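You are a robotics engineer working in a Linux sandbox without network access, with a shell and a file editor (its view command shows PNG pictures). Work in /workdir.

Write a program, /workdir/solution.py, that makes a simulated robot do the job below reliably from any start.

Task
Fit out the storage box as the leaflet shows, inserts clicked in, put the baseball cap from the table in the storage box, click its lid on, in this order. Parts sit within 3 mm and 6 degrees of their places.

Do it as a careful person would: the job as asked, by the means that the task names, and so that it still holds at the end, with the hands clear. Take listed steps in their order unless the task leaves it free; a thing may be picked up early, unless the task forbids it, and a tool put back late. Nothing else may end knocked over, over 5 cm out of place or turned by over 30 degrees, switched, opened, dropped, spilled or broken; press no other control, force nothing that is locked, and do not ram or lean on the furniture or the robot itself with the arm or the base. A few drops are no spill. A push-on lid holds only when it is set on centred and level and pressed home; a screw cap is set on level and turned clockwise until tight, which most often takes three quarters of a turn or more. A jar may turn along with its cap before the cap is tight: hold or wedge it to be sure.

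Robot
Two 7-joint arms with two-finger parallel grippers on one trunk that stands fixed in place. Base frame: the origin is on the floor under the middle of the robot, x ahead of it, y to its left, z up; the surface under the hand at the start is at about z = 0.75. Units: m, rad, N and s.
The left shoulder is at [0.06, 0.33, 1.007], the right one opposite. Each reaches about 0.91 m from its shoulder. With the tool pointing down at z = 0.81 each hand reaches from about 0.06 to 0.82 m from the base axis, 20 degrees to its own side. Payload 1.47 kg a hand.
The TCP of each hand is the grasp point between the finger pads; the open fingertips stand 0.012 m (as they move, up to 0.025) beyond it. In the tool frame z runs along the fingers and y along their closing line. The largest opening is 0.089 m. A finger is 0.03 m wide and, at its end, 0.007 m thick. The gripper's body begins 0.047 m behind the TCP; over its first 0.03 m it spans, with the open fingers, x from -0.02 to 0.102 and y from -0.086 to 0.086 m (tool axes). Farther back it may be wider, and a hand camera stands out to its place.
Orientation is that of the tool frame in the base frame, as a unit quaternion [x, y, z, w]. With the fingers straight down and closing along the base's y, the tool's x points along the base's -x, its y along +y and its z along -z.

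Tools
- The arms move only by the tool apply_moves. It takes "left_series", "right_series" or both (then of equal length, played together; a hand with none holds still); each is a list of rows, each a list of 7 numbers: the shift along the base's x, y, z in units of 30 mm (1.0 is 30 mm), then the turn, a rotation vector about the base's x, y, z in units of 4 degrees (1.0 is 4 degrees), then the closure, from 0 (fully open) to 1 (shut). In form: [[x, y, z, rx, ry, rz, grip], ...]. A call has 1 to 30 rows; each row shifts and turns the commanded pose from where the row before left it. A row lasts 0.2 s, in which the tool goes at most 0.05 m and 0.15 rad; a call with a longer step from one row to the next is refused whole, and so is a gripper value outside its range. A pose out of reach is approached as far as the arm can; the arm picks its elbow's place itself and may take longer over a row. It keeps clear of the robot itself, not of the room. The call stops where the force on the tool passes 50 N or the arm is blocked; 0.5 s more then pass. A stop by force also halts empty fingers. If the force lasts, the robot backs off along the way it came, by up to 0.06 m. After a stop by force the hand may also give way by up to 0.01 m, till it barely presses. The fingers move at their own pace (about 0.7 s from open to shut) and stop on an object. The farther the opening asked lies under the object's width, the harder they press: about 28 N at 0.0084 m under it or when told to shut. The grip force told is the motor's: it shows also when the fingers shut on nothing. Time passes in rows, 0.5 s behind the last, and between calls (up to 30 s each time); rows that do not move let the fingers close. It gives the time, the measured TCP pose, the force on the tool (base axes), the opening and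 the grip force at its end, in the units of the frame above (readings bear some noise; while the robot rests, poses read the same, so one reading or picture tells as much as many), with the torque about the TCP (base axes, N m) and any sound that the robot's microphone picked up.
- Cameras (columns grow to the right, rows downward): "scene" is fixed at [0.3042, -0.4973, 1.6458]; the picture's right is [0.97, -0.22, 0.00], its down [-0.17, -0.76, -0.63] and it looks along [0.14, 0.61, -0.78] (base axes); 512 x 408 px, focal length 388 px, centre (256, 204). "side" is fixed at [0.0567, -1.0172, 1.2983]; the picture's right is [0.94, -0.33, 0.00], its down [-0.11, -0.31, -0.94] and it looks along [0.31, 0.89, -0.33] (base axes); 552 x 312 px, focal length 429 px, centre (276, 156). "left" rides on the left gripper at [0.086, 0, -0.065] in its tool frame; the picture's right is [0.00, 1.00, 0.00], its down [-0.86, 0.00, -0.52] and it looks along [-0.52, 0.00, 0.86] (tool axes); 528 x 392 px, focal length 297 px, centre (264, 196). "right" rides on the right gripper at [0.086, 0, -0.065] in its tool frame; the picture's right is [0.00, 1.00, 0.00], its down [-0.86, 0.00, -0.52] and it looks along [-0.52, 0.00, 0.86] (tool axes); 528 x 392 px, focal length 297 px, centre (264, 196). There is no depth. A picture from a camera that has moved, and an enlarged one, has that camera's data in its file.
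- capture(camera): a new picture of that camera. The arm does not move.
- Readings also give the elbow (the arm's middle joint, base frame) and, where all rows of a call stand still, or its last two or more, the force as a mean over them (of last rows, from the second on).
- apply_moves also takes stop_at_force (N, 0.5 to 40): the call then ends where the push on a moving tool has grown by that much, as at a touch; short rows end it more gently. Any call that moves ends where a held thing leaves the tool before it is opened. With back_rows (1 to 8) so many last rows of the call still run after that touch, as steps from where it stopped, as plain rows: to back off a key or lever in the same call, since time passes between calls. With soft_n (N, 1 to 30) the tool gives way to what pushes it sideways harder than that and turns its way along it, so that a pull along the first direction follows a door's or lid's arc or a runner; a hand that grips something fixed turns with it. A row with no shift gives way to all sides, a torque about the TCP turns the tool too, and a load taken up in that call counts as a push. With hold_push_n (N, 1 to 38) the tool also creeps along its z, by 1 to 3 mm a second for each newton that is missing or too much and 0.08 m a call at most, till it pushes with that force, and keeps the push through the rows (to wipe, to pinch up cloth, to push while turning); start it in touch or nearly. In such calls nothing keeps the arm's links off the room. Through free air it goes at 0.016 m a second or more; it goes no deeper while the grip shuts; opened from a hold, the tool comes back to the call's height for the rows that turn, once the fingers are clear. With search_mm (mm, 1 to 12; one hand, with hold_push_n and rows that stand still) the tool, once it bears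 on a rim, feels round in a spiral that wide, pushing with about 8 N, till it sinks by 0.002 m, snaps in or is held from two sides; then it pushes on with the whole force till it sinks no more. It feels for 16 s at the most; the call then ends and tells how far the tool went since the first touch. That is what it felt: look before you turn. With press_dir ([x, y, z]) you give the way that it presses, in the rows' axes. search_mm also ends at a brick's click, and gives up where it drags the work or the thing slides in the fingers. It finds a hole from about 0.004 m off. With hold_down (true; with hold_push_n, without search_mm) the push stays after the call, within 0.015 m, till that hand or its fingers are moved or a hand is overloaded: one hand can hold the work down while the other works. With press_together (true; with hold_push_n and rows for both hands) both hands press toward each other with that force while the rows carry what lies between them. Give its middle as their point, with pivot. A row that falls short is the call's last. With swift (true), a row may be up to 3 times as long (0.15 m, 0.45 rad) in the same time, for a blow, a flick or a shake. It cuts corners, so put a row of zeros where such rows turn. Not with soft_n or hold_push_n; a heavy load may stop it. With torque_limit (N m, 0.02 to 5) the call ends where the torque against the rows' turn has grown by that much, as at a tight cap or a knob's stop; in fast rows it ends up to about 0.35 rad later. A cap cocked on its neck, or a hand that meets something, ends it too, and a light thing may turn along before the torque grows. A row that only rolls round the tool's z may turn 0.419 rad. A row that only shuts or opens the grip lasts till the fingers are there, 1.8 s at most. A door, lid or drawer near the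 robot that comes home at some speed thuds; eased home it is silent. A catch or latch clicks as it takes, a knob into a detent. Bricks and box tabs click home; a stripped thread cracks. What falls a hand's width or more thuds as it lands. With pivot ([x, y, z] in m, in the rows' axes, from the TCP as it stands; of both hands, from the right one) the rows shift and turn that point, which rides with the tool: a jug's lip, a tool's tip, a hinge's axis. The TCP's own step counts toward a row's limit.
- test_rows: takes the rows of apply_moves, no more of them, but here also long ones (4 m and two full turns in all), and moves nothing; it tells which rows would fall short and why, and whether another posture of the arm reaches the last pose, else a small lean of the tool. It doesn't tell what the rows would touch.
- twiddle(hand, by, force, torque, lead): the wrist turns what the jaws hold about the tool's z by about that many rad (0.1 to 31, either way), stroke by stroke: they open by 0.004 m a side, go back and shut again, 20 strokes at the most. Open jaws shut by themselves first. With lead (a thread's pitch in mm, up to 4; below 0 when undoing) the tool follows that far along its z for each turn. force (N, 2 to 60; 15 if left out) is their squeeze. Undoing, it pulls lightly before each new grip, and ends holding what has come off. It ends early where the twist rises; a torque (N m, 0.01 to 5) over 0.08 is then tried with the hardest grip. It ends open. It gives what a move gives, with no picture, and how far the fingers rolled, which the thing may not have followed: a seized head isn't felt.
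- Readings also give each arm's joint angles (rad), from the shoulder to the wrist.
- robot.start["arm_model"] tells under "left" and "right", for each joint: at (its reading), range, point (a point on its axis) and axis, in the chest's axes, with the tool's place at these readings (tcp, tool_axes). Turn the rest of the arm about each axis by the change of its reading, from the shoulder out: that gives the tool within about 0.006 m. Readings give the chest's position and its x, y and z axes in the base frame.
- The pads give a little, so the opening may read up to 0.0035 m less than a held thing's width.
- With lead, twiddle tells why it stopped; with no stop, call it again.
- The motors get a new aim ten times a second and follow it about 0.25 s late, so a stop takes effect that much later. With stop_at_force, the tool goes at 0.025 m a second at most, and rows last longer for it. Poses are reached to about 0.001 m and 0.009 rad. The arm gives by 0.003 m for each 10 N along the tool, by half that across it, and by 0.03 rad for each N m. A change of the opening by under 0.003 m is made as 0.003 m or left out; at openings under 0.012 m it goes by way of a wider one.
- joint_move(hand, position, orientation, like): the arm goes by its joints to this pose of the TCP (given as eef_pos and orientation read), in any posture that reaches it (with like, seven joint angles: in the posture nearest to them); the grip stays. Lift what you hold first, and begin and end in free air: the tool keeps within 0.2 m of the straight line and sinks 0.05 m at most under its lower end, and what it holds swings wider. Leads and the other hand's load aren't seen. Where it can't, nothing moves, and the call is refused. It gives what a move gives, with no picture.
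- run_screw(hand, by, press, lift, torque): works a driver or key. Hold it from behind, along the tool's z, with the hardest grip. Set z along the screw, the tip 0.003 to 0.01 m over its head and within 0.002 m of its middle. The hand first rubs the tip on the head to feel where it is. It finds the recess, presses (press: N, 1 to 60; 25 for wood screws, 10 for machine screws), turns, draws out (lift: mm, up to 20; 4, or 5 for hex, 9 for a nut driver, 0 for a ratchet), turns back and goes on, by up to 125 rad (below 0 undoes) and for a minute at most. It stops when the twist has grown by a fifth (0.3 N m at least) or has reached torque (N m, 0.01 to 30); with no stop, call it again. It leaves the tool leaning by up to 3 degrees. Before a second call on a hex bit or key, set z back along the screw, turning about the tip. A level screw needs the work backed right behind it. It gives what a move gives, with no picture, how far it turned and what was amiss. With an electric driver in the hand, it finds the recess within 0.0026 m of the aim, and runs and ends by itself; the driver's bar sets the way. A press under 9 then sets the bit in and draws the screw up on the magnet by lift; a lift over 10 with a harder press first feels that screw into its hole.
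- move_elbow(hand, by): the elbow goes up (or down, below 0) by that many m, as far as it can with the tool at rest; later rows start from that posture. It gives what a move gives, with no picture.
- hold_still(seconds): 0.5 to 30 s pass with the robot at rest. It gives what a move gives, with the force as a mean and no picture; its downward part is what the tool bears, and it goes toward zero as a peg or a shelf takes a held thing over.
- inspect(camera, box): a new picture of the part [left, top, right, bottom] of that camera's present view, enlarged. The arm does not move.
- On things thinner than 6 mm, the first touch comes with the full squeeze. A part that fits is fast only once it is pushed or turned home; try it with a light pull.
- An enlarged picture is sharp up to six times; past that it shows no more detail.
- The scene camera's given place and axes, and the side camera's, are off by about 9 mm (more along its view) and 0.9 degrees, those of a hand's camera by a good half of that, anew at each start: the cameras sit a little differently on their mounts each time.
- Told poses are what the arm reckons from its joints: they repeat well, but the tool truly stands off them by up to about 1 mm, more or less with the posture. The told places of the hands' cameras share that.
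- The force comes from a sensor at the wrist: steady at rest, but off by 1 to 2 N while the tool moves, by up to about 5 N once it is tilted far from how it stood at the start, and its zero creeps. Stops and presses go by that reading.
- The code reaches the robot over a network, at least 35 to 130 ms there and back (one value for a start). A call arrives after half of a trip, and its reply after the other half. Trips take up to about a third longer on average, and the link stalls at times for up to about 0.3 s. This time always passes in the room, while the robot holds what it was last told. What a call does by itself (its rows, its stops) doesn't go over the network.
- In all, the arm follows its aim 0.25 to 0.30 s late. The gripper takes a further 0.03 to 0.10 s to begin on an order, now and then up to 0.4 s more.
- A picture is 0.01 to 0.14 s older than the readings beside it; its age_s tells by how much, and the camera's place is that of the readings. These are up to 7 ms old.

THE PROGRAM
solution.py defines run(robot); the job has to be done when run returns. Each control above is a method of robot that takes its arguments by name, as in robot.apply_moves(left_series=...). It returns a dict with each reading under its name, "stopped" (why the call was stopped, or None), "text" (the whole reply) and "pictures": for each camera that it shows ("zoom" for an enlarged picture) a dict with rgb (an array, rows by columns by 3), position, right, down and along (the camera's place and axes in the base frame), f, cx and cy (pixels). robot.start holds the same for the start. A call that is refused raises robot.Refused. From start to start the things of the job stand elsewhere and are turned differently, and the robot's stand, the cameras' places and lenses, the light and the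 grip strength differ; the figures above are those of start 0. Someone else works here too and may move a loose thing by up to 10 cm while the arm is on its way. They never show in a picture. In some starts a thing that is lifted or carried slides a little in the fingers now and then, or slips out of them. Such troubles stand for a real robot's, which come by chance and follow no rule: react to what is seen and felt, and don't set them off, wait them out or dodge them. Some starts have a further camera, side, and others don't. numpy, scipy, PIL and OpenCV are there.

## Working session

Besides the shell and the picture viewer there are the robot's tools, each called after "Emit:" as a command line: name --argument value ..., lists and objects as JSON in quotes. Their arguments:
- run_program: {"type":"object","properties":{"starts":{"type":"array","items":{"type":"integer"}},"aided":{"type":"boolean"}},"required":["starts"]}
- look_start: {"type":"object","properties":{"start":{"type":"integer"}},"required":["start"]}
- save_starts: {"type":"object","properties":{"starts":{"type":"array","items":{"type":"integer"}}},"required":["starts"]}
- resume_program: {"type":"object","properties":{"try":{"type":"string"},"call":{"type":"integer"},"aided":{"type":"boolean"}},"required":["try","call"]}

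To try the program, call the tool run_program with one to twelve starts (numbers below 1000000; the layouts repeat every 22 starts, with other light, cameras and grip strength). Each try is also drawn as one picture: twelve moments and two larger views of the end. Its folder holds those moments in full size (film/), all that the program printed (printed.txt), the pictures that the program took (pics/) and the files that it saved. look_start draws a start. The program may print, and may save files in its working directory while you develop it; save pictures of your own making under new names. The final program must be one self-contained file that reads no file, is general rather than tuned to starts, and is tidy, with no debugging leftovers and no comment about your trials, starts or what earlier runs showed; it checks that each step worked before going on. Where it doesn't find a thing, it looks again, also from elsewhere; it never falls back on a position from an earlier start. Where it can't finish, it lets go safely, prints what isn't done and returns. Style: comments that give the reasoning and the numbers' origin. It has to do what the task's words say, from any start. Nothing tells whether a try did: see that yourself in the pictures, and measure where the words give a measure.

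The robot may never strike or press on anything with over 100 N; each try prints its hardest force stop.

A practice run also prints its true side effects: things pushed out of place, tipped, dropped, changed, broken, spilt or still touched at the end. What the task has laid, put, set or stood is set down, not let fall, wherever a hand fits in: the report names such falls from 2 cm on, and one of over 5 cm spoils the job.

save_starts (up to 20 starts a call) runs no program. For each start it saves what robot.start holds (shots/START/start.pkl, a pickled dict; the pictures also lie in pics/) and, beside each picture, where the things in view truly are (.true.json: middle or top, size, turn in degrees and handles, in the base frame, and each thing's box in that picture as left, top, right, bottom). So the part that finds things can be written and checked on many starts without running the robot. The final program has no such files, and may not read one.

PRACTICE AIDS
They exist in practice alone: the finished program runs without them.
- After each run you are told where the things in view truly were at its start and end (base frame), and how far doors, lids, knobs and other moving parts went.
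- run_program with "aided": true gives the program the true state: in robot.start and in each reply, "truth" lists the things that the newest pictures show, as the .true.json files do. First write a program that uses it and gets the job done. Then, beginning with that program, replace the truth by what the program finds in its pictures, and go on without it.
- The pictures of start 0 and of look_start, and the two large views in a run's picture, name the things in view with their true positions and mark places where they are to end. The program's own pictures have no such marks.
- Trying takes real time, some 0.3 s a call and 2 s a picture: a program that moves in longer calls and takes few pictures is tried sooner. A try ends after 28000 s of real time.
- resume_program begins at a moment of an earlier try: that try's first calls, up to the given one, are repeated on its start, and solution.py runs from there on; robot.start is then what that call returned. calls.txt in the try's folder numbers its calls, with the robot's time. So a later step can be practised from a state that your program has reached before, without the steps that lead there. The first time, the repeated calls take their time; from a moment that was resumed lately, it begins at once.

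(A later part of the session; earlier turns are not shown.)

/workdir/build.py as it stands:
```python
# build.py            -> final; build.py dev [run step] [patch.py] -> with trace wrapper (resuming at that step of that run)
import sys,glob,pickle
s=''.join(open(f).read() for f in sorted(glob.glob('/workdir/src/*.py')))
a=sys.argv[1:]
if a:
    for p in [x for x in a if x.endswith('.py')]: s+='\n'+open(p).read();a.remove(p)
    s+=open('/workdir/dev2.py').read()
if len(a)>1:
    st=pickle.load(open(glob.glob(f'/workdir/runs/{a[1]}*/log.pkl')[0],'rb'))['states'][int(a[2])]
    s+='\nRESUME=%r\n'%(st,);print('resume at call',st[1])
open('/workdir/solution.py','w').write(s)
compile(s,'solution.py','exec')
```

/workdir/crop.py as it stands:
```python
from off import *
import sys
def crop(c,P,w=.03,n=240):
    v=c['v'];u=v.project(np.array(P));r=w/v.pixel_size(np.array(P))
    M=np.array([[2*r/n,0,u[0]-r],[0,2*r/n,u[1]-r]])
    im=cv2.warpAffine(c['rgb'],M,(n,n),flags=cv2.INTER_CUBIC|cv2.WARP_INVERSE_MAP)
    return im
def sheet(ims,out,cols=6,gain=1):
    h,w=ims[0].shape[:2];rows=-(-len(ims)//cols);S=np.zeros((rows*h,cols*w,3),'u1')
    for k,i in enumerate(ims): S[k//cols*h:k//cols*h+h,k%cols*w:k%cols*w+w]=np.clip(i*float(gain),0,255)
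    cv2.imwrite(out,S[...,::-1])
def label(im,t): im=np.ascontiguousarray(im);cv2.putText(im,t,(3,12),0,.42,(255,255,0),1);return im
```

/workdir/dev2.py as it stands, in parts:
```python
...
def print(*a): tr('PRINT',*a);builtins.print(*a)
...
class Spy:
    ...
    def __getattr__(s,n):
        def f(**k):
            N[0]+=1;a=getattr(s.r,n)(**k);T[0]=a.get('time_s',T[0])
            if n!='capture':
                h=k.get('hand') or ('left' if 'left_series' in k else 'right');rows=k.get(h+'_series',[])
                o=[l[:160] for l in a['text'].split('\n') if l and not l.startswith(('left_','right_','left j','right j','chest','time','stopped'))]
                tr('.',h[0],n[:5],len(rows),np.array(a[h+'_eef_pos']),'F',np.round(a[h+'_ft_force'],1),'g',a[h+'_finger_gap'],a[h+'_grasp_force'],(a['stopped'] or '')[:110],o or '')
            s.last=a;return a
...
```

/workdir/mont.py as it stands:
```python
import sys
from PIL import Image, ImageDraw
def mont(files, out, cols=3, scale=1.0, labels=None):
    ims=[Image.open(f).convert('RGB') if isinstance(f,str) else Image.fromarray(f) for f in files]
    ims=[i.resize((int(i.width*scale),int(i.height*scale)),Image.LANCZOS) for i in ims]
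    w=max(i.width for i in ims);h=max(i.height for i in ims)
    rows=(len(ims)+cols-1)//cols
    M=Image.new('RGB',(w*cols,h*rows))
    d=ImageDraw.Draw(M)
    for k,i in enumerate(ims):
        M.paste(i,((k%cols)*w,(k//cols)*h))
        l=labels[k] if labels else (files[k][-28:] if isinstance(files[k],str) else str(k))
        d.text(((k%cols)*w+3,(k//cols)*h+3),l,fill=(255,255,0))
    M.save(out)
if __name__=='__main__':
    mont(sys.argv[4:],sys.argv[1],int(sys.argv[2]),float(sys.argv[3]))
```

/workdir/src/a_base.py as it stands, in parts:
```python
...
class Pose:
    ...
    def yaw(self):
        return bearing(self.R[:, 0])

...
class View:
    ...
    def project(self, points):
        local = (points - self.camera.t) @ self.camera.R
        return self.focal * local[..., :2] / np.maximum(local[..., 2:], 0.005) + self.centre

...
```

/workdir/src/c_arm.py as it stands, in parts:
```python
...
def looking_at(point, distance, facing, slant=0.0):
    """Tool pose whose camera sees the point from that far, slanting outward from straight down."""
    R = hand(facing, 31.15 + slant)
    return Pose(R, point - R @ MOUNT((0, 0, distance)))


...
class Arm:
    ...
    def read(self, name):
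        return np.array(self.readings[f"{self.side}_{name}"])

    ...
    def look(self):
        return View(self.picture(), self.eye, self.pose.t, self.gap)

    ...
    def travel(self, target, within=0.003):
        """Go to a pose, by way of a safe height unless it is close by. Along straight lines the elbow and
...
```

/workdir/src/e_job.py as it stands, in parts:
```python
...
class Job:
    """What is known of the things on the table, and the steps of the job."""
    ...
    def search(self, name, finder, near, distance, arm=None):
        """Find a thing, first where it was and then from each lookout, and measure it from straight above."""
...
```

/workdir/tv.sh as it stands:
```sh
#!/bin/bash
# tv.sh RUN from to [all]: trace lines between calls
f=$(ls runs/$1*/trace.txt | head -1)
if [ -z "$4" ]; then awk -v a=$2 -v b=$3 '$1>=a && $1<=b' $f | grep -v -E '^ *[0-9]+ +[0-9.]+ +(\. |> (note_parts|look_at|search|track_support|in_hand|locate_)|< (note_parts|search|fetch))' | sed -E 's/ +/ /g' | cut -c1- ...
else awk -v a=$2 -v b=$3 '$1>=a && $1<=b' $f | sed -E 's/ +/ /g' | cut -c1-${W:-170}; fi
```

View /workdir/v/a.png

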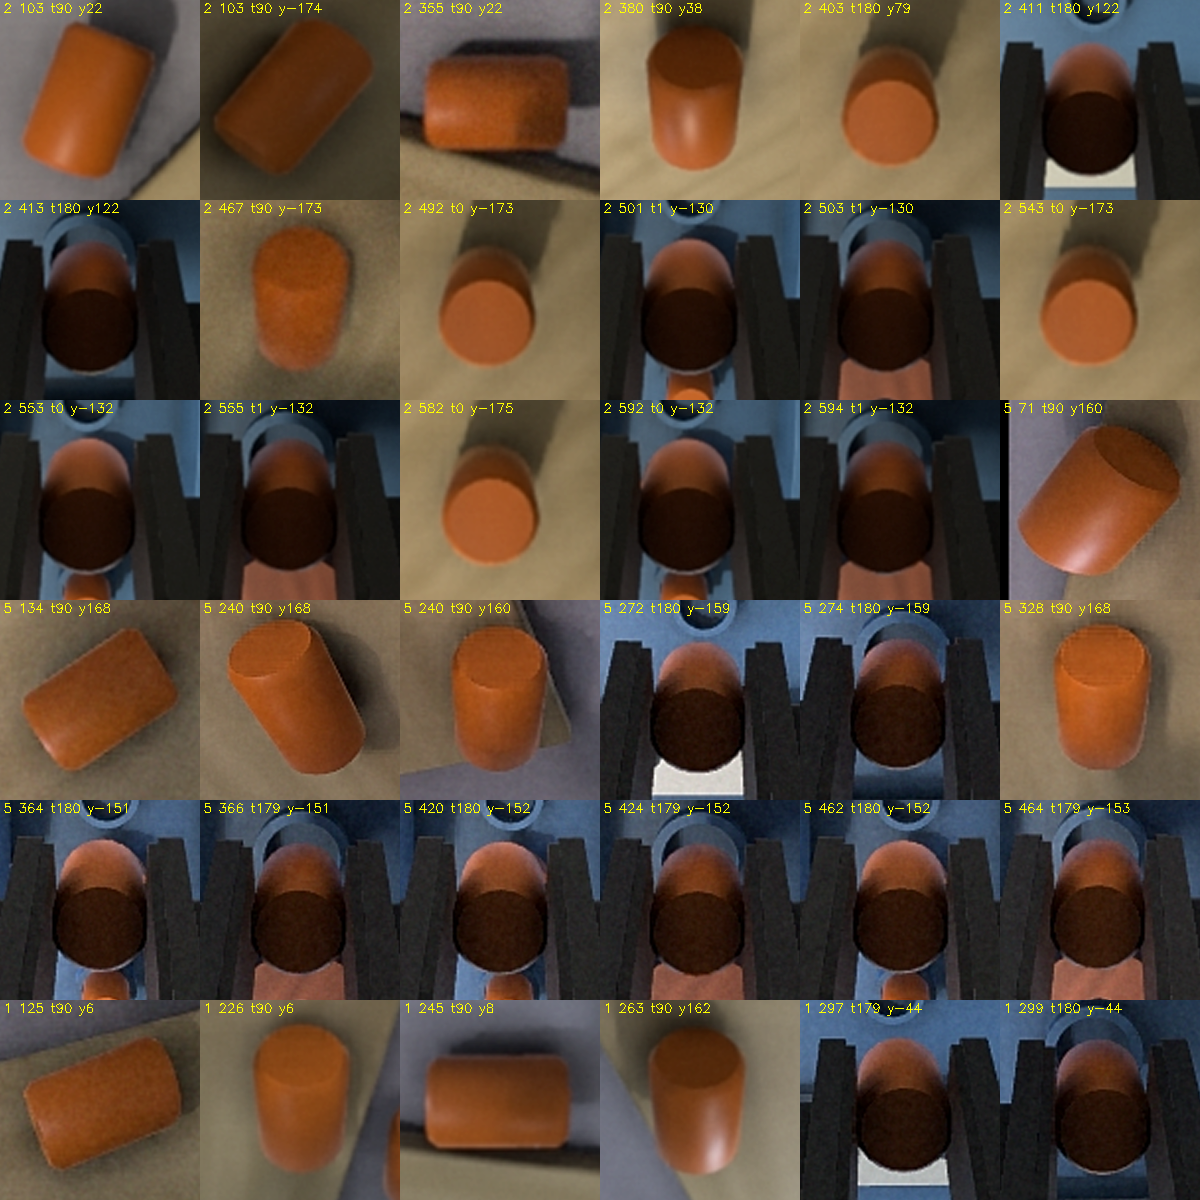

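```bash
cd /workdir && W=110 ./tv.sh 025_start1 141 149 all;W=110 ./tv.sh 025_start1 186 213 all; grep -h -E "brim rest|snap|^  p |touch|back" runs/01[2-6]_start0/printed.txt | cut -c1-130 | head -70
```

```text
 141 205.7 . l apply 17 [0.6662 0.2091 0.7854] F [0.1 0.2 0.6] g 0.0365 24.6 stopped in row 14 (left hand): th
 142 206.9 . l apply 3 [0.6665 0.2092 0.7853] F [-1. 0.5 3.3] g 0.0365 25.3 
 143 207.7 . l apply 1 [0.6658 0.2097 0.7854] F [0.3 0.1 0.4] g 0.0365 24.8 
 143 207.7 < touch True
 143 207.7 > press 28
 144 208.5 . l apply 1 [0.6666 0.2097 0.7854] F [-0.7 0.3 4.3] g 0.0365 24.6 
 145 209.2 . l apply 1 [0.6668 0.2094 0.7853] F [-1.7 0.9 8.1] g 0.0365 25.1 
 146 210.1 . l apply 1 [0.6668 0.2093 0.7853] F [-0.3 0.7 11.2] g 0.0365 24.8 
 147 210.8 . l apply 1 [0.6667 0.2092 0.7851] F [-0.9 0.6 14.3] g 0.0365 25.3 
 148 211.6 . l apply 1 [0.6663 0.2094 0.7842] F [-0.6 0.1 16.9] g 0.0365 24.3 ['heard: snap']
 149 212.6 . l apply 2 [0.6663 0.2094 0.7842] F [0.2 0. 0.7] g 0.0365 24.3 
 149 212.6 > release left 0.0420
 186 266.7 . l apply 1 [0.753 0.2106 0.7854] F [-2.7 0.5 7.2] g 0.0367 25.7 
 187 267.5 . l apply 1 [0.7529 0.2108 0.7852] F [-0.4 0.3 9.3] g 0.0367 25.8 
 188 268.2 . l apply 1 [0.7528 0.2103 0.7844] F [-1.6 0.2 11.6] g 0.0365 24.1 
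 189 269.1 . l apply 1 [0.7527 0.2104 0.7843] F [-1.6 0.6 14.9] g 0.0365 23.5 
 190 269.9 . l apply 1 [0.7526 0.2104 0.7843] F [-1.2 0.6 17.6] g 0.0365 23.8 
 191 270.6 . l apply 1 [0.7527 0.2104 0.7843] F [-1.5 0.5 20.6] g 0.0365 24.2 
 192 271.4 . l apply 1 [0.7527 0.2104 0.7842] F [-1.1 0.8 23.3] g 0.0365 24.0 
 193 272.2 . l apply 1 [0.7529 0.2105 0.7842] F [-2.2 0.4 27. ] g 0.0365 23.6 
 194 273.2 . l apply 2 [0.7525 0.2107 0.7846] F [-0.2 0.3 1.1] g 0.0365 23.6 
 194 273.2 > release left 0.0420
 195 274.2 . l apply 1 [0.7525 0.2108 0.7845] F [-0.1 0.3 0.1] g 0.0425 0.1 
 196 276.4 . l apply 8 [0.7532 0.2107 0.8293] F [ 0. 0.3 -0.2] g 0.0425 0.0 
 196 276.4 > push_home [0.7554 0.2114 0.7712] [[ 0.9656 0.0255 0.2587]
 197 277.6 . l apply 1 [0.7533 0.2106 0.8293] F [-0.2 0.3 -0.2] g 0.0105 0.0 
 198 278.9 . l apply 3 [0.7599 0.2117 0.828 ] F [0.3 0.2 0. ] g 0.0105 0.1 
 199 280.5 . l apply 5 [0.7608 0.2122 0.8129] F [-0.2 0.2 0. ] g 0.0105 0.1 
 200 281.5 . l apply 2 [0.76 0.2116 0.8118] F [0. 0.1 0.1] g 0.0105 0.1 
 201 282.5 . l apply 2 [0.7611 0.2112 0.8122] F [-0.1 0.1 0. ] g 0.0105 0.0 
 202 283.5 . l apply 2 [0.7602 0.2112 0.8127] F [ 0. 0.1 -0.1] g 0.0105 0.1 
 202 283.5 > touch 0.0200
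 203 286.4 . l apply 14 [0.7607 0.211 0.8011] F [0. 0.2 0.9] g 0.0105 0.1 stopped in row 12 (left hand): the f
 204 287.6 . l apply 3 [0.7611 0.2109 0.801 ] F [-0.3 0.4 2.8] g 0.0105 0.0 
 205 288.4 . l apply 1 [0.7601 0.2117 0.8012] F [-0.3 -0.2 1. ] g 0.0105 0.5 
 205 288.4 < touch True
 205 288.4 > press 46
 206 289.2 . l apply 1 [0.7606 0.2115 0.8011] F [-1.1 0.1 3.9] g 0.0105 0.0 
 207 290.0 . l apply 1 [0.7605 0.2114 0.8011] F [-1. 0.4 6.8] g 0.0105 0.0 
 208 290.8 . l apply 1 [0.7605 0.2113 0.801 ] F [-1.4 0.4 9.9] g 0.0105 0.0 
 209 291.6 . l apply 1 [0.7609 0.2113 0.8008] F [-1.2 0. 12.7] g 0.0105 0.1 
 210 292.4 . l apply 1 [0.7609 0.2114 0.8007] F [-2.3 0. 16.2] g 0.0105 0.0 
 211 293.2 . l apply 1 [0.7603 0.2114 0.8003] F [-1.9 0.3 18.5] g 0.0105 0.0 
 212 293.9 . l apply 1 [0.7603 0.2114 0.7998] F [-0.6 -0.4 20.3] g 0.0105 0.0 ['heard: snap']
 213 294.9 . l apply 2 [0.7601 0.2114 0.8 ] F [-0.2 0. 1. ] g 0.0105 0.0 
brim rest [ 0.3887 -0.217   0.7619] 1.0
brim rest [ 0.3886 -0.2172  0.7633] 3.775676614363439 1.0
      truth brim rest ([0.39, -0.218, 0.768], 0.0, 0, None)
touch t 145.4 [0.5545 0.4088 0.7836] F [ 0.  -0.5  0.3] M [0.09 0.   0.01] gap 0.032 25.9 stopped in row 20 (left hand): the force
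  p [ 0.  0. -2.] [ 0.1 -0.1 -0.2] [ 0.3 -0.  -0.1] [-0.5 -0.1  3.5] 
  p [-0.1  0.1 -4. ] [ 0.6 -0.1 -0.3] [ 0.3 -0.   0.4] [ 0.3 -0.3  6.7] 
  p [-0.7  0.2 -6. ] [ 0.3 -0.  -0.4] [-0. -0. -0.] [-1.1 -1.2 10.3] 
  p [-1.   0.2 -8. ] [ 0.4  0.1 -0.4] [-0. -0. -0.] [-1.5 -0.9 14.2] 
  p [ -1.4   0.1 -10. ] [ 0.7  0.2 -0.4] [-0.1  0.1 -0. ] [-3.  -0.5 17.4] 
  p [ -2.1  -0.1 -12. ] [ 0.8  0.2 -0.5] [-0.2 -0.1  0. ] [-1.5  0.7 19.3] 
  p [ -2.9  -0.3 -14. ] [ 0.8  0.2 -0.7] [-0.3 -0.3  0. ] [-1.   1.4 22.2] 
  p [ -3.7  -0.5 -16. ] [ 1.  -0.1 -0.9] [-0.2 -0.4  0.1] [-1.1  0.3 24.3] 
  p [ -4.7  -0.4 -18. ] [ 1.1 -0.3 -1.4] [ 0.2 -0.3 -0.1] [-0.7 -0.4 28.5] 
back t 154.1 [0.5539 0.409  0.7831] F [ 0.4 -0.9 -0.1] M [ 0.14  0.06 -0.01] gap 0.032 25.6 
      truth brim rest ([0.554, 0.399, 0.766], -90.0, 1, None)
      truth brim rest ([0.554, 0.399, 0.765], -90.0, 0, None)
touch t 208.0 [0.5539 0.4002 0.8003] F [-0.3 -0.3  0.5] M [ 0.04 -0.04  0.01] gap 0.0 22.6 stopped in row 8 (left hand): the force
  p [ 0.  0. -4.] [ 0.6  0.5 -0. ] [ 0.  -0.2 -0.1] [-2.2 -0.8  7.4] 
  p [-0.6 -0.5 -8. ] [ 0.9  0.7 -0.1] [-0.1 -0.2 -0.1] [-4.1 -0.7 14.2] 
  p [ -1.5  -1.2 -12. ] [ 1.7  0.6 -0.4] [ 0.1 -0.1  0.3] [-3.2  0.9 21.1] 
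  p [ -3.2  -1.8 -16. ] [ 2.   0.6 -0.5] [ 0.1 -0.2  0.5] [-5.6  1.5 31.8] 
  p [ -5.2  -2.4 -20. ] [ 2.2  0.6 -0.4] [-0.1 -0.2  0.2] [-4.2  0.9 35.9] 
  p [ -7.4  -3.  -24. ] [ 2.2  0.7 -0.4] [ 0.  -0.8 -0.1] [-0.8  0.7 39.6] 
  p [ -9.6  -3.7 -28. ] [ 2.5  0.6 -0.5] [ 0.1 -0.2 -0.2] [-0.7  1.1 46. ] 
      truth brim rest ([0.554, 0.398, 0.765], -90.0, 0, None)
touch t 199.1 [0.6533 0.4014 0.7864] F [-0.2 -0.1  0.7] M [-0.01 -0.02  0.02] gap 0.0364 23.8 stopped in row 20 (left hand): the f
  p [ 0.  0. -3.] [ 0.3  0.1 -0.3] [-0.1 -0.2 -0. ] [-1.5 -0.3  4.1] 
  p [-0.3 -0.1 -6. ] [ 1.   0.3 -0.8] [ 0.  -0.5 -0. ] [-1.9 -0.3  8.3] 
   >> 201.7 ['heard: snap']
  p [-1.3 -0.4 -9. ] [ 0.4  0.1 -1.8] [-0.3 -0.1  0.2] [-2.4 -0.7  9.9] 
  p [ -1.7  -0.5 -12. ] [ 0.4  0.2 -1.8] [-0.2 -0.2 -0.2] [-4.4 -1.3 15.7] 
  p [ -2.1  -0.7 -15. ] [ 0.6  0.1 -1.9] [ 0.  -0.2 -0.1] [-3.6 -0.6 19.3] 
  p [ -2.7  -0.8 -18. ] [ 0.6  0.1 -1.9] [ 0.2 -0.3 -0.2] [-5.8 -0.9 23.2] 
  p [ -3.3  -0.9 -21. ] [ 0.8  0.1 -2. ] [ 0.  -0.1 -0.1] [-6.4 -2.  27.2] 
  p [ -4.1  -1.  -24. ] [ 0.9  0.2 -2.1] [-0.  -0.1  0.2] [-7.2 -2.4 32. ] 
back t 207.2 [0.6529 0.4006 0.785 ] F [-0.1  0.2 -1.5] M [-0.03 -0.02  0.  ] gap 0.036 24.2 
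```

```bash
cd /workdir && cat > pr.py <<'E'
import sys,re,glob
for r in sys.argv[1:]:
  for f in sorted(glob.glob(f'/workdir/runs/{r}*/trace.txt')):
    L=open(f).read().split('\n');step='';prev=None
    for i,l in enumerate(L):
        if '====' in l: step=l.split('step')[1][:28]
        m=re.search(r'\. l \w+ \d+ \[([^]]*)\] F \[([^]]*)\] g (\S+) (\S+)',l)
        if m: prev=m
        if '> press' in l:
            z0=float(prev[1].split()[2]);o=[];d=len(l[12:])-len(l[12:].lstrip())
            for k in L[i+1:]:
                m=re.search(r'\. l \w+ \d+ \[([^]]*)\] F \[([^]]*)\] g (\S+) (\S+)',k)
                if not m or len(k[12:])-len(k[12:].lstrip())<=d: break
                o.append('%.0f:%.1f%s'%(float(m[2].split()[2]),(z0-float(m[1].split()[2]))*1e3,'*' if 'snap' in k else ''))
            print(f.split('/')[3],step.replace('fitting a ',''),l.split()[0],'z%.4f'%z0,'g'+prev[3],' '.join(o))
E
python3 pr.py 025
```

```text
025_start1  3 brim rest 104 z0.7853 g0.032 5:0.3 8:0.5 7:0.5 11:0.6 1:0.6
025_start1  4 cedar ring 143 z0.7854 g0.0365 4:0.0 8:0.1 11:0.1 14:0.3 17:1.2* 1:1.2
025_start1  5 cedar ring 184 z0.7855 g0.0372 4:0.0 7:0.1 9:0.3 12:1.1 15:1.2 18:1.2 21:1.2 23:1.3 27:1.3 1:0.9
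025_start1  5 cedar ring 205 z0.8012 g0.0105 4:0.1 7:0.1 10:0.2 13:0.4 16:0.5 18:0.9 20:1.4* 1:1.2
025_start1  6 drying capsule 306 z0.7971 g0.0195 5:0.0 9:0.0 12:0.6 16:0.6 20:0.6 23:0.7 26:0.9 27:1.0 0:1.0
025_start1  6 drying capsule 324 z0.8131 g0.0 5:0.1 9:0.2 13:0.3 15:0.3 20:0.4 23:0.3 27:0.4 30:0.4 34:0.4 38:0.4 41:0.5 44:0.6 45:0.5 3:-0.1
025_start2  3 brim rest 82 z0.7852 g0.0319 7:0.3 7:0.1 7:0.3 10:0.3 1:0.3
025_start2  4 cedar ring 162 z0.7855 g0.038 5:0.2 9:0.3 13:0.4 16:0.9 20:1.3 23:1.4 26:1.4 27:1.5 1:1.1
025_start2  4 cedar ring 181 z0.8013 g0.0108 5:0.1 9:0.2 13:0.2 17:0.4 18:1.4* 1:1.2
025_start2  5 cedar ring 316 z0.7846 g0.0359 5:0.4 8:0.5 11:0.6 14:0.6 18:0.7 20:0.7 24:0.8 28:0.8 3:0.4
025_start2  5 cedar ring 336 z0.8013 g0.0112 5:0.3 8:0.4 11:0.5 14:0.8 17:1.5* 2:1.3
025_start2  6 drying capsule 420 z0.7958 g0.0199 5:0.1 10:0.2 13:0.2 16:0.2 20:0.3 24:0.5 26:1.0 27:1.7 27:1.8 27:2.8 0:2.8
025_start2  6 drying capsule 441 z0.8130 g0.0 4:0.0 9:0.0 13:0.1 17:0.1 21:0.2 25:0.3 29:0.3 33:0.3 37:0.4 40:0.4 45:0.5 46:0.5 3:-0.1
025_start5  3 brim rest 112 z0.7857 g0.0321 6:0.3 8:0.3 10:0.3 3:0.1
025_start5  4 cedar ring 175 z0.7850 g0.0369 5:0.1 8:0.7 11:0.9 14:1.7* 1:1.6
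025_start5  5 cedar ring 215 z0.7849 g0.0363 4:0.1 7:0.2 10:0.3 14:0.4 17:0.4 19:1.5* 1:1.5
025_start5  6 drying capsule 281 z0.7960 g0.0201 5:0.3 8:0.3 12:0.5 16:0.6 20:0.6 24:0.7 26:0.9 27:1.0 2:1.0
025_start5  6 drying capsule 301 z0.8123 g0.0 5:0.0 8:0.0 12:0.1 16:0.2 20:0.1 25:0.3 28:0.3 32:0.3 35:0.4 40:0.4 44:0.4 44:0.4 45:0.4 2:0.0
025_start9  3 brim rest 132 z0.7875 g0.032 9:-0.2 11:-0.2 1:-0.1
025_start9  4 cedar ring 171 z0.7852 g0.0376 10:0.2 15:0.8 21:1.8 28:1.9 4:1.6
025_start9  4 cedar ring 187 z0.8005 g0.0104 7:0.4 13:0.6 18:0.7 23:1.6* 3:1.4
```

```bash
cd /workdir
W=190 ./tv.sh 025_start2 96 127 all | grep -v -E "note_parts \.|look_at|> search|< search|repose|> (seek|fetch|insert)"; echo; W=190 ./tv.sh 025_start9 226 238 all | grep -v -E "note_parts \.|look_at|> search|< search|repose|> (seek|fetch|insert)"; echo; W=190 ./tv.sh 025_start5 126 134 | grep -v repose
```

```text
 96 151.4 PIC 15 right im rest [0.512, 0.346, 0.765] y88.0 t0
 96 151.4 < note_parts [RingP([ 0.4622 -0.0916 0.7661] yaw -0.6 tilt 4.6)0.85 RingP([ 0.5077 -0.239 0.7634] yaw -0.0 tilt 1.2)0.99 CapsuleP([ 0.4441 -0.177 0.7643] yaw -77.1 tilt 86.5)0.98 C
 96 151.4 < seek RingP([ 0.4622 -0.0916 0.7661] yaw -0.6 tilt 4.6)0.85
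 96 151.4 > pick left RingP([ 0.4622 -0.0916 0.7661] yaw -0.6 tilt 4.6)0.85 Grip(lean 25 face -45 open 0.053 seats True) .
 97 153.2 . r apply 4 [ 0.422 -0.0949 0.9597] F [-0.1 0.2 0. ] g 0.0887 0.0 
 98 155.6 . r joint 0 [ 0.3598 -0.5809 1.0201] F [-0.4 -0.1 0.2] g 0.0887 0.1 
 99 156.7 . r apply 2 [ 0.3601 -0.5789 1.0199] F [-0.1 -0.1 0.3] g 0.0887 0.1 
 100 158.3 . l apply 1 [0.4202 0.55 1.02 ] F [-0.2 -0.3 0.3] g 0.0528 0.1 
 101 161.5 . l joint 0 [ 0.4595 -0.0882 0.9599] F [ 0.1 -0.2 0.4] g 0.0528 0.0 
 102 164.1 . l apply 6 [ 0.4591 -0.0893 0.8363] F [0. 0.2 0.3] g 0.0528 0.1 
 103 164.1 PIC 16 left ar ring [0.442, -0.002, 0.766] y151.0 t0
 103 164.1 PRINT fitting a cedar ring: the cedar ring is no longer where it was
 103 164.1 > recover
 104 165.3 . l apply 1 [ 0.4591 -0.0893 0.8363] F [-0.1 0.2 0.4] g 0.0587 0.0 
 105 167.4 . l apply 7 [ 0.4598 -0.0897 0.9607] F [ 0.1 -0.5 -0.2] g 0.0587 0.0 
 106 168.6 . l apply 1 [ 0.4599 -0.0897 0.9609] F [-0.1 -0.4 -0.2] g 0.0887 0.1 
 107 169.5 . r apply 1 [ 0.3601 -0.579 1.02 ] F [-0.1 0.2 0.1] g 0.0887 0.0 
 108 170.3 . r apply 1 [ 0.3601 -0.579 1.02 ] F [0. 0.2 0.2] g 0.0887 0.1 
 109 173.5 . l joint 0 [0.4204 0.5492 1.0197] F [ 0. -0.1 0.2] g 0.0887 0.1 
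 110 175.3 . l apply 2 [0.4195 0.5503 1.02 ] F [0.3 0.1 0.1] g 0.0887 0.1 
 111 177.1 . r joint 0 [ 0.4673 -0.2387 0.9599] F [-0.5 -0.3 0.7] g 0.0887 0.1 
 112 178.6 . r apply 4 [ 0.4673 -0.2392 0.8995] F [ 0. -0.1 0.3] g 0.0887 0.0 
 113 178.6 PIC 17 right ar ring [0.508, -0.238, 0.766] y-157.0 t0
 113 178.6 < note_parts [RingP([ 0.5077 -0.2372 0.7656] yaw 0.8 tilt 3.3)0.87 CapsuleP([ 0.4437 -0.1745 0.7648] yaw 133.2 tilt 92.7)1.00 CapsuleP([ 0.5351 -0.0883 0.7627] yaw 20.6 tilt 89.9)
 113 178.6 < seek RingP([ 0.5077 -0.2372 0.7656] yaw 0.8 tilt 3.3)0.87
 113 178.6 > pick left RingP([ 0.5077 -0.2372 0.7656] yaw 0.8 tilt 3.3)0.87 Grip(lean 25 face -45 open 0.053 seats True) .
 114 180.4 . r apply 4 [ 0.467 -0.239 0.9601] F [-0.2 -0.1 0.2] g 0.0887 0.2 
 115 183.0 . r joint 0 [ 0.3599 -0.5803 1.02 ] F [-0.2 0. 0.4] g 0.0887 0.1 
 116 184.2 . r apply 2 [ 0.361 -0.5792 1.02 ] F [-0.2 -0.4 0.3] g 0.0887 0.1 
 117 185.5 . l apply 1 [0.4196 0.5505 1.0208] F [-0.1 0.1 0.1] g 0.0528 0.1 
 118 188.0 . l joint 0 [ 0.5052 -0.2345 0.9596] F [ 0.3 -0.1 0.1] g 0.0528 0.1 
 119 189.8 . l apply 6 [ 0.5044 -0.2344 0.8375] F [ 0. -0.2 0.2] g 0.0528 0.1 
 120 189.8 PIC 18 left 
 121 191.0 . l apply 2 [ 0.5079 -0.2338 0.8214] F [-0.1 -0.2 0.4] g 0.0528 0.2 
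 122 193.6 . l apply 10 [ 0.5067 -0.2336 0.7858] F [0.1 0. 0.3] g 0.0528 0.0 
 123 194.7 . l apply 2 [ 0.5076 -0.2348 0.787 ] F [-0.1 -0.1 0.1] g 0.0528 0.0 
 124 195.8 . l apply 2 [ 0.5069 -0.2334 0.786 ] F [-0.1 0. 0.3] g 0.0528 0.1 
 125 196.8 . l apply 1 [ 0.507 -0.2338 0.7874] F [-1.1 -0.4 2.2] g 0.0365 23.9 
 126 198.4 . l apply 6 [ 0.5073 -0.233 0.8187] F [ 0.1 -0.3 -0.3] g 0.0268 0.1 stopped in row 6 (left hand): the held thing left the tool; the commanded pose is now the measured one 
 126 198.4 PRINT fitting a cedar ring: what the left hand held has slipped out
 126 198.4 > recover
 127 199.4 . l apply 1 [ 0.5073 -0.2331 0.8191] F [ 0.1 -0.2 -0.1] g 0.0329 0.1 

 226 331.3 . l apply 1 [0.3662 0.0008 0.8994] F [-0.5 0.7 0.9] g 0.0528 0.1 
 227 332.7 . l apply 4 [0.3664 0.0007 0.9601] F [-0.2 0.6 0.5] g 0.0528 0.0 
 228 335.2 . l joint 0 [0.4046 0.0035 0.9597] F [-0.8 0.7 0.8] g 0.0528 0.2 
 229 337.0 . l apply 6 [0.4039 0.0035 0.8368] F [-0.9 0.3 0.9] g 0.0528 0.1 
 230 337.0 PIC 25 left 
 231 338.0 . l apply 2 [0.404 0.0037 0.8218] F [-0.6 0.5 1. ] g 0.0528 0.0 
 232 339.0 . l apply 2 [0.4037 0.0039 0.8216] F [-0.6 0.8 0.9] g 0.0528 0.0 
 233 341.6 . l apply 10 [0.4039 0.0034 0.7866] F [-0.8 0.7 1.3] g 0.0528 0.0 
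 234 342.6 . l apply 1 [0.4039 0.0034 0.7867] F [-0.8 0.6 1.6] g 0.036 23.7 
 235 344.4 . l apply 6 [0.4038 0.0037 0.8217] F [-0.6 0.5 0.9] g 0.036 24.3 
 236 346.4 . l apply 7 [0.4031 0.0038 0.9607] F [-0.5 0.3 0.9] g 0.036 23.8 
 236 346.4 < pick P([-0.0051 -0. 0.0202] yaw -0.0 tilt 155.0)
 236 346.4 < fetch P([-0.0051 -0. 0.0202] yaw -0.0 tilt 155.0)
 237 347.8 . l joint 0 [0.5197 0.1867 0.9616] F [0. 4.3 0.8] g 0.0269 0.1 stopped (left hand): the held thing left the tool; the commanded pose is now the measured one ['heard: thud']
 237 347.8 PRINT fitting a cedar ring: what the left hand held has slipped out
 237 347.8 > recover
 238 349.6 . l apply 1 [0.5208 0.1918 0.9608] F [-0.5 0.5 0.6] g 0.0328 0.0 

 127 178.2 PIC 19 right 
 127 178.2 < seek RingP([ 0.4282 -0.3247 0.7651] yaw 0.7 tilt 0.9)0.94
 127 178.2 > pick left RingP([ 0.4282 -0.3247 0.7651] yaw 0.7 tilt 0.9)0.94 Grip(lean 25 face -45 open 0.053 seats True) .
 134 188.3 PIC 20 left ar ring [0.414, -0.355, 0.766] y-92.0 t0
 134 188.3 PRINT fitting a cedar ring: the cedar ring is no longer where it was
 134 188.3 > recover
```

```bash
cd /workdir && cat > exp/p1.py <<'E'
def _steps1(self): return [("x",None)]*7+[("zoom",lambda:zooms(self))]
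Job.steps=_steps1
def zm(self,arm,P,w):
    v=arm.look();u=v.project(np.array(P));h=w*392/528;u=np.clip(u,[w/2,h/2],[528-w/2,392-h/2])
    self.robot.inspect(camera=arm.side,box=[int(x) for x in(u[0]-w/2,u[1]-h/2,u[0]+w/2,u[1]+h/2)])
def zooms(self):
    L=self.left;L.closure=0
    for P in(np.array([.475,.005,.78]),np.array([.576,.344,.78])):
        for d,sl in((.135,0),(.17,-25),(.17,25)):
            L.travel(looking_at(P,d+(.02 if P[1]>.2 else 0),0,sl));zm(self,L,P,90)
    L.travel(looking_at(np.array([.92,.41,.88]),.3,0,55));zm(self,L,[.92,.41,.86],260)
E
python3 build.py dev 025_start2 7 exp/p1.py; tail -1 runs/025_start2/calls.txt
```

```text
resume at call 457
607 903.4 s apply_moves
```

Emit:
resume_program --try "025_start2" --call 607 --aided true

```text
start 2: the program ran to its end; ended at 909 s after 4 calls; force stops 0; side effects: none; picture: runs/026_start2/film.png
truly, at the start (base frame, m): storage box middle [0.609, 0.341, 0.8], turned -92.0 degrees; crown support middle [0.412, 0.105, 0.779], turned 85.0 degrees; brim rest middle [0.334, -0.244, 0.768], turned -165.0 degrees; cedar ring middle [0.508, -0.238, 0.766], turned -157.0 degrees; drying capsule middle [0.536, -0.087, 0.76], turned 22.0 degrees; cedar ring middle [0.462, -0.092, 0.766], turned 160.0 degrees; drying capsule middle [0.445, -0.176, 0.768], turned -174.0 degrees; baseball cap middle [0.711, 0.098, 0.766], its own corners [[0.572, 0.177, 0.758], [0.576, 0.031, 0.756], [0.789, 0.021, 0.77], [0.785, 0.153, 0.756]], 73% lying open; storage box top [0.609, 0.341, 0.753], turned -92.0 degrees; box lid middle [0.565, 0.657, 0.758], turned -94.0 degrees; cap storage board middle [0.415, -0.035, 0.754], turned -90.0 degrees
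truly, at the end (base frame, m): storage box middle [0.609, 0.342, 0.8], turned -92.0 degrees; crown support middle [0.611, 0.343, 0.774], turned -92.0 degrees; brim rest middle [0.513, 0.346, 0.765], turned 88.0 degrees; cedar ring middle [0.703, 0.34, 0.763], turned -107.0 degrees; drying capsule middle [0.576, 0.344, 0.77], turned 122.0 degrees; cedar ring middle [0.619, 0.343, 0.763], turned -167.0 degrees; drying capsule middle [0.475, 0.004, 0.773], turned -165.0 degrees; baseball cap middle [0.714, 0.1, 0.764], its own corners [[0.577, 0.181, 0.753], [0.58, 0.034, 0.753], [0.793, 0.023, 0.772], [0.788, 0.153, 0.755]], 73% lying open; storage box top [0.609, 0.342, 0.753], turned -92.0 degrees; box lid middle [0.565, 0.657, 0.758], turned -94.0 degrees; cap storage board middle [0.416, -0.039, 0.754], turned -89.0 degrees; cap brush middle [0.559, -0.578, 0.766], turned -62.0 degrees; lint roller roll middle [0.572, -0.757, 0.776], turned to 0.0 degrees (shut 0.0, open 360.0); lint roller middle [0.565, -0.808, 0.776], turned 82.0 degrees
truly, parts that move: lint roller roll turns from 0 (shut) to 360 (open) degrees: 0 at the start, 0 to 0 on the way, 0 at the end
ion.py", line 1600, in <lambda>
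    def _steps1(self): return [("x",None)]*7+[("zoom",lambda:zooms(self))]
                                                             ~~~~~^^^^^^
  File "solution.py", line 1609, in zooms
    L.travel(looking_at(P,d+(.02 if P[1]>.2 else 0),0,sl));zm(self,L,P,90)
                                                           ~~^^^^^^^^^^^^^
  File "solution.py", line 1604, in zm
    self.robot.inspect(camera=arm.side,box=[int(x) for x in(u[0]-w/2,u[1]-h/2,u[0]+w/2,u[1]+h/2)])
    ~~~~~~~~~~~~~~~~~~^^^^^^^^^^^^^^^^^^^^^^^^^^^^^^^^^^^^^^^^^^^^^^^^^^^^^^^^^^^^^^^^^^^^^^^^^^^^
  File "solution.py", line 1637, in f
    tr('.',h[0],n[:5],len(rows),np.array(a[h+'_eef_pos']),'F',np.round(a[h+'_ft_force'],1),'g',a[h+'_finger_gap'],a[h+'_grasp_force'],(a['stopped'] or '')[:110],o or '')
                                         ~^^^^^^^^^^^^^^
KeyError: 'right_eef_pos'
```

```bash
cd /workdir && sed -i "s/if n!='capture':/if n not in('capture','inspect'):/" dev2.py && python3 build.py dev 025_start2 7 exp/p1.py
```

```text
resume at call 457
```

Emit:
resume_program --try "025_start2" --call 607 --aided true

```text
start 2: the program ran to its end; ended at 948 s after 34 calls; force stops 0; side effects: none; picture: runs/027_start2/film.png
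truly, at the start (base frame, m): storage box middle [0.609, 0.341, 0.8], turned -92.0 degrees; crown support middle [0.412, 0.105, 0.779], turned 85.0 degrees; brim rest middle [0.334, -0.244, 0.768], turned -165.0 degrees; cedar ring middle [0.508, -0.238, 0.766], turned -157.0 degrees; drying capsule middle [0.536, -0.087, 0.76], turned 22.0 degrees; cedar ring middle [0.462, -0.092, 0.766], turned 160.0 degrees; drying capsule middle [0.445, -0.176, 0.768], turned -174.0 degrees; baseball cap middle [0.711, 0.098, 0.766], its own corners [[0.572, 0.177, 0.758], [0.576, 0.031, 0.756], [0.789, 0.021, 0.77], [0.785, 0.153, 0.756]], 73% lying open; storage box top [0.609, 0.341, 0.753], turned -92.0 degrees; box lid middle [0.565, 0.657, 0.758], turned -94.0 degrees; cap storage board middle [0.415, -0.035, 0.754], turned -90.0 degrees
truly, at the end (base frame, m): storage box middle [0.609, 0.342, 0.8], turned -92.0 degrees; crown support middle [0.611, 0.343, 0.774], turned -92.0 degrees; brim rest middle [0.513, 0.346, 0.765], turned 88.0 degrees; cedar ring middle [0.703, 0.34, 0.763], turned -107.0 degrees; drying capsule middle [0.576, 0.344, 0.77], turned 122.0 degrees; cedar ring middle [0.619, 0.343, 0.763], turned -167.0 degrees; drying capsule middle [0.475, 0.004, 0.773], turned -165.0 degrees; baseball cap middle [0.714, 0.1, 0.764], its own corners [[0.577, 0.181, 0.753], [0.58, 0.034, 0.753], [0.793, 0.023, 0.772], [0.788, 0.153, 0.755]], 73% lying open; storage box top [0.609, 0.342, 0.753], turned -92.0 degrees; box lid middle [0.565, 0.657, 0.758], turned -94.0 degrees; cap storage leaflet middle [0.925, 0.477, 0.883], turned -88.0 degrees; cap brush middle [0.559, -0.578, 0.766], turned -62.0 degrees; lint roller roll middle [0.572, -0.757, 0.776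], turned to 0.0 degrees (shut 0.0, open 360.0); lint roller middle [0.565, -0.808, 0.776], turned 82.0 degrees
truly, parts that move: lint roller roll turns from 0 (shut) to 360 (open) degrees: 0 at the start, 0 to 0 on the way, 0 at the end
The box is fitted out, the cap is in it and the lid is clicked on.
```

```bash
cd /workdir; ls runs/027_start2/pics/*.png; python3 mont.py v/a.png 3 0.75 runs/027_start2/pics/*zoom*.png
```

```text
runs/027_start2/pics/668_left.png
runs/027_start2/pics/669_zoom.png
runs/027_start2/pics/673_left.png
runs/027_start2/pics/674_zoom.png
runs/027_start2/pics/678_left.png
runs/027_start2/pics/679_zoom.png
runs/027_start2/pics/683_left.png
runs/027_start2/pics/684_zoom.png
runs/027_start2/pics/688_left.png
runs/027_start2/pics/689_zoom.png
runs/027_start2/pics/693_left.png
runs/027_start2/pics/694_zoom.png
runs/027_start2/pics/698_left.png
runs/027_start2/pics/699_zoom.png
```

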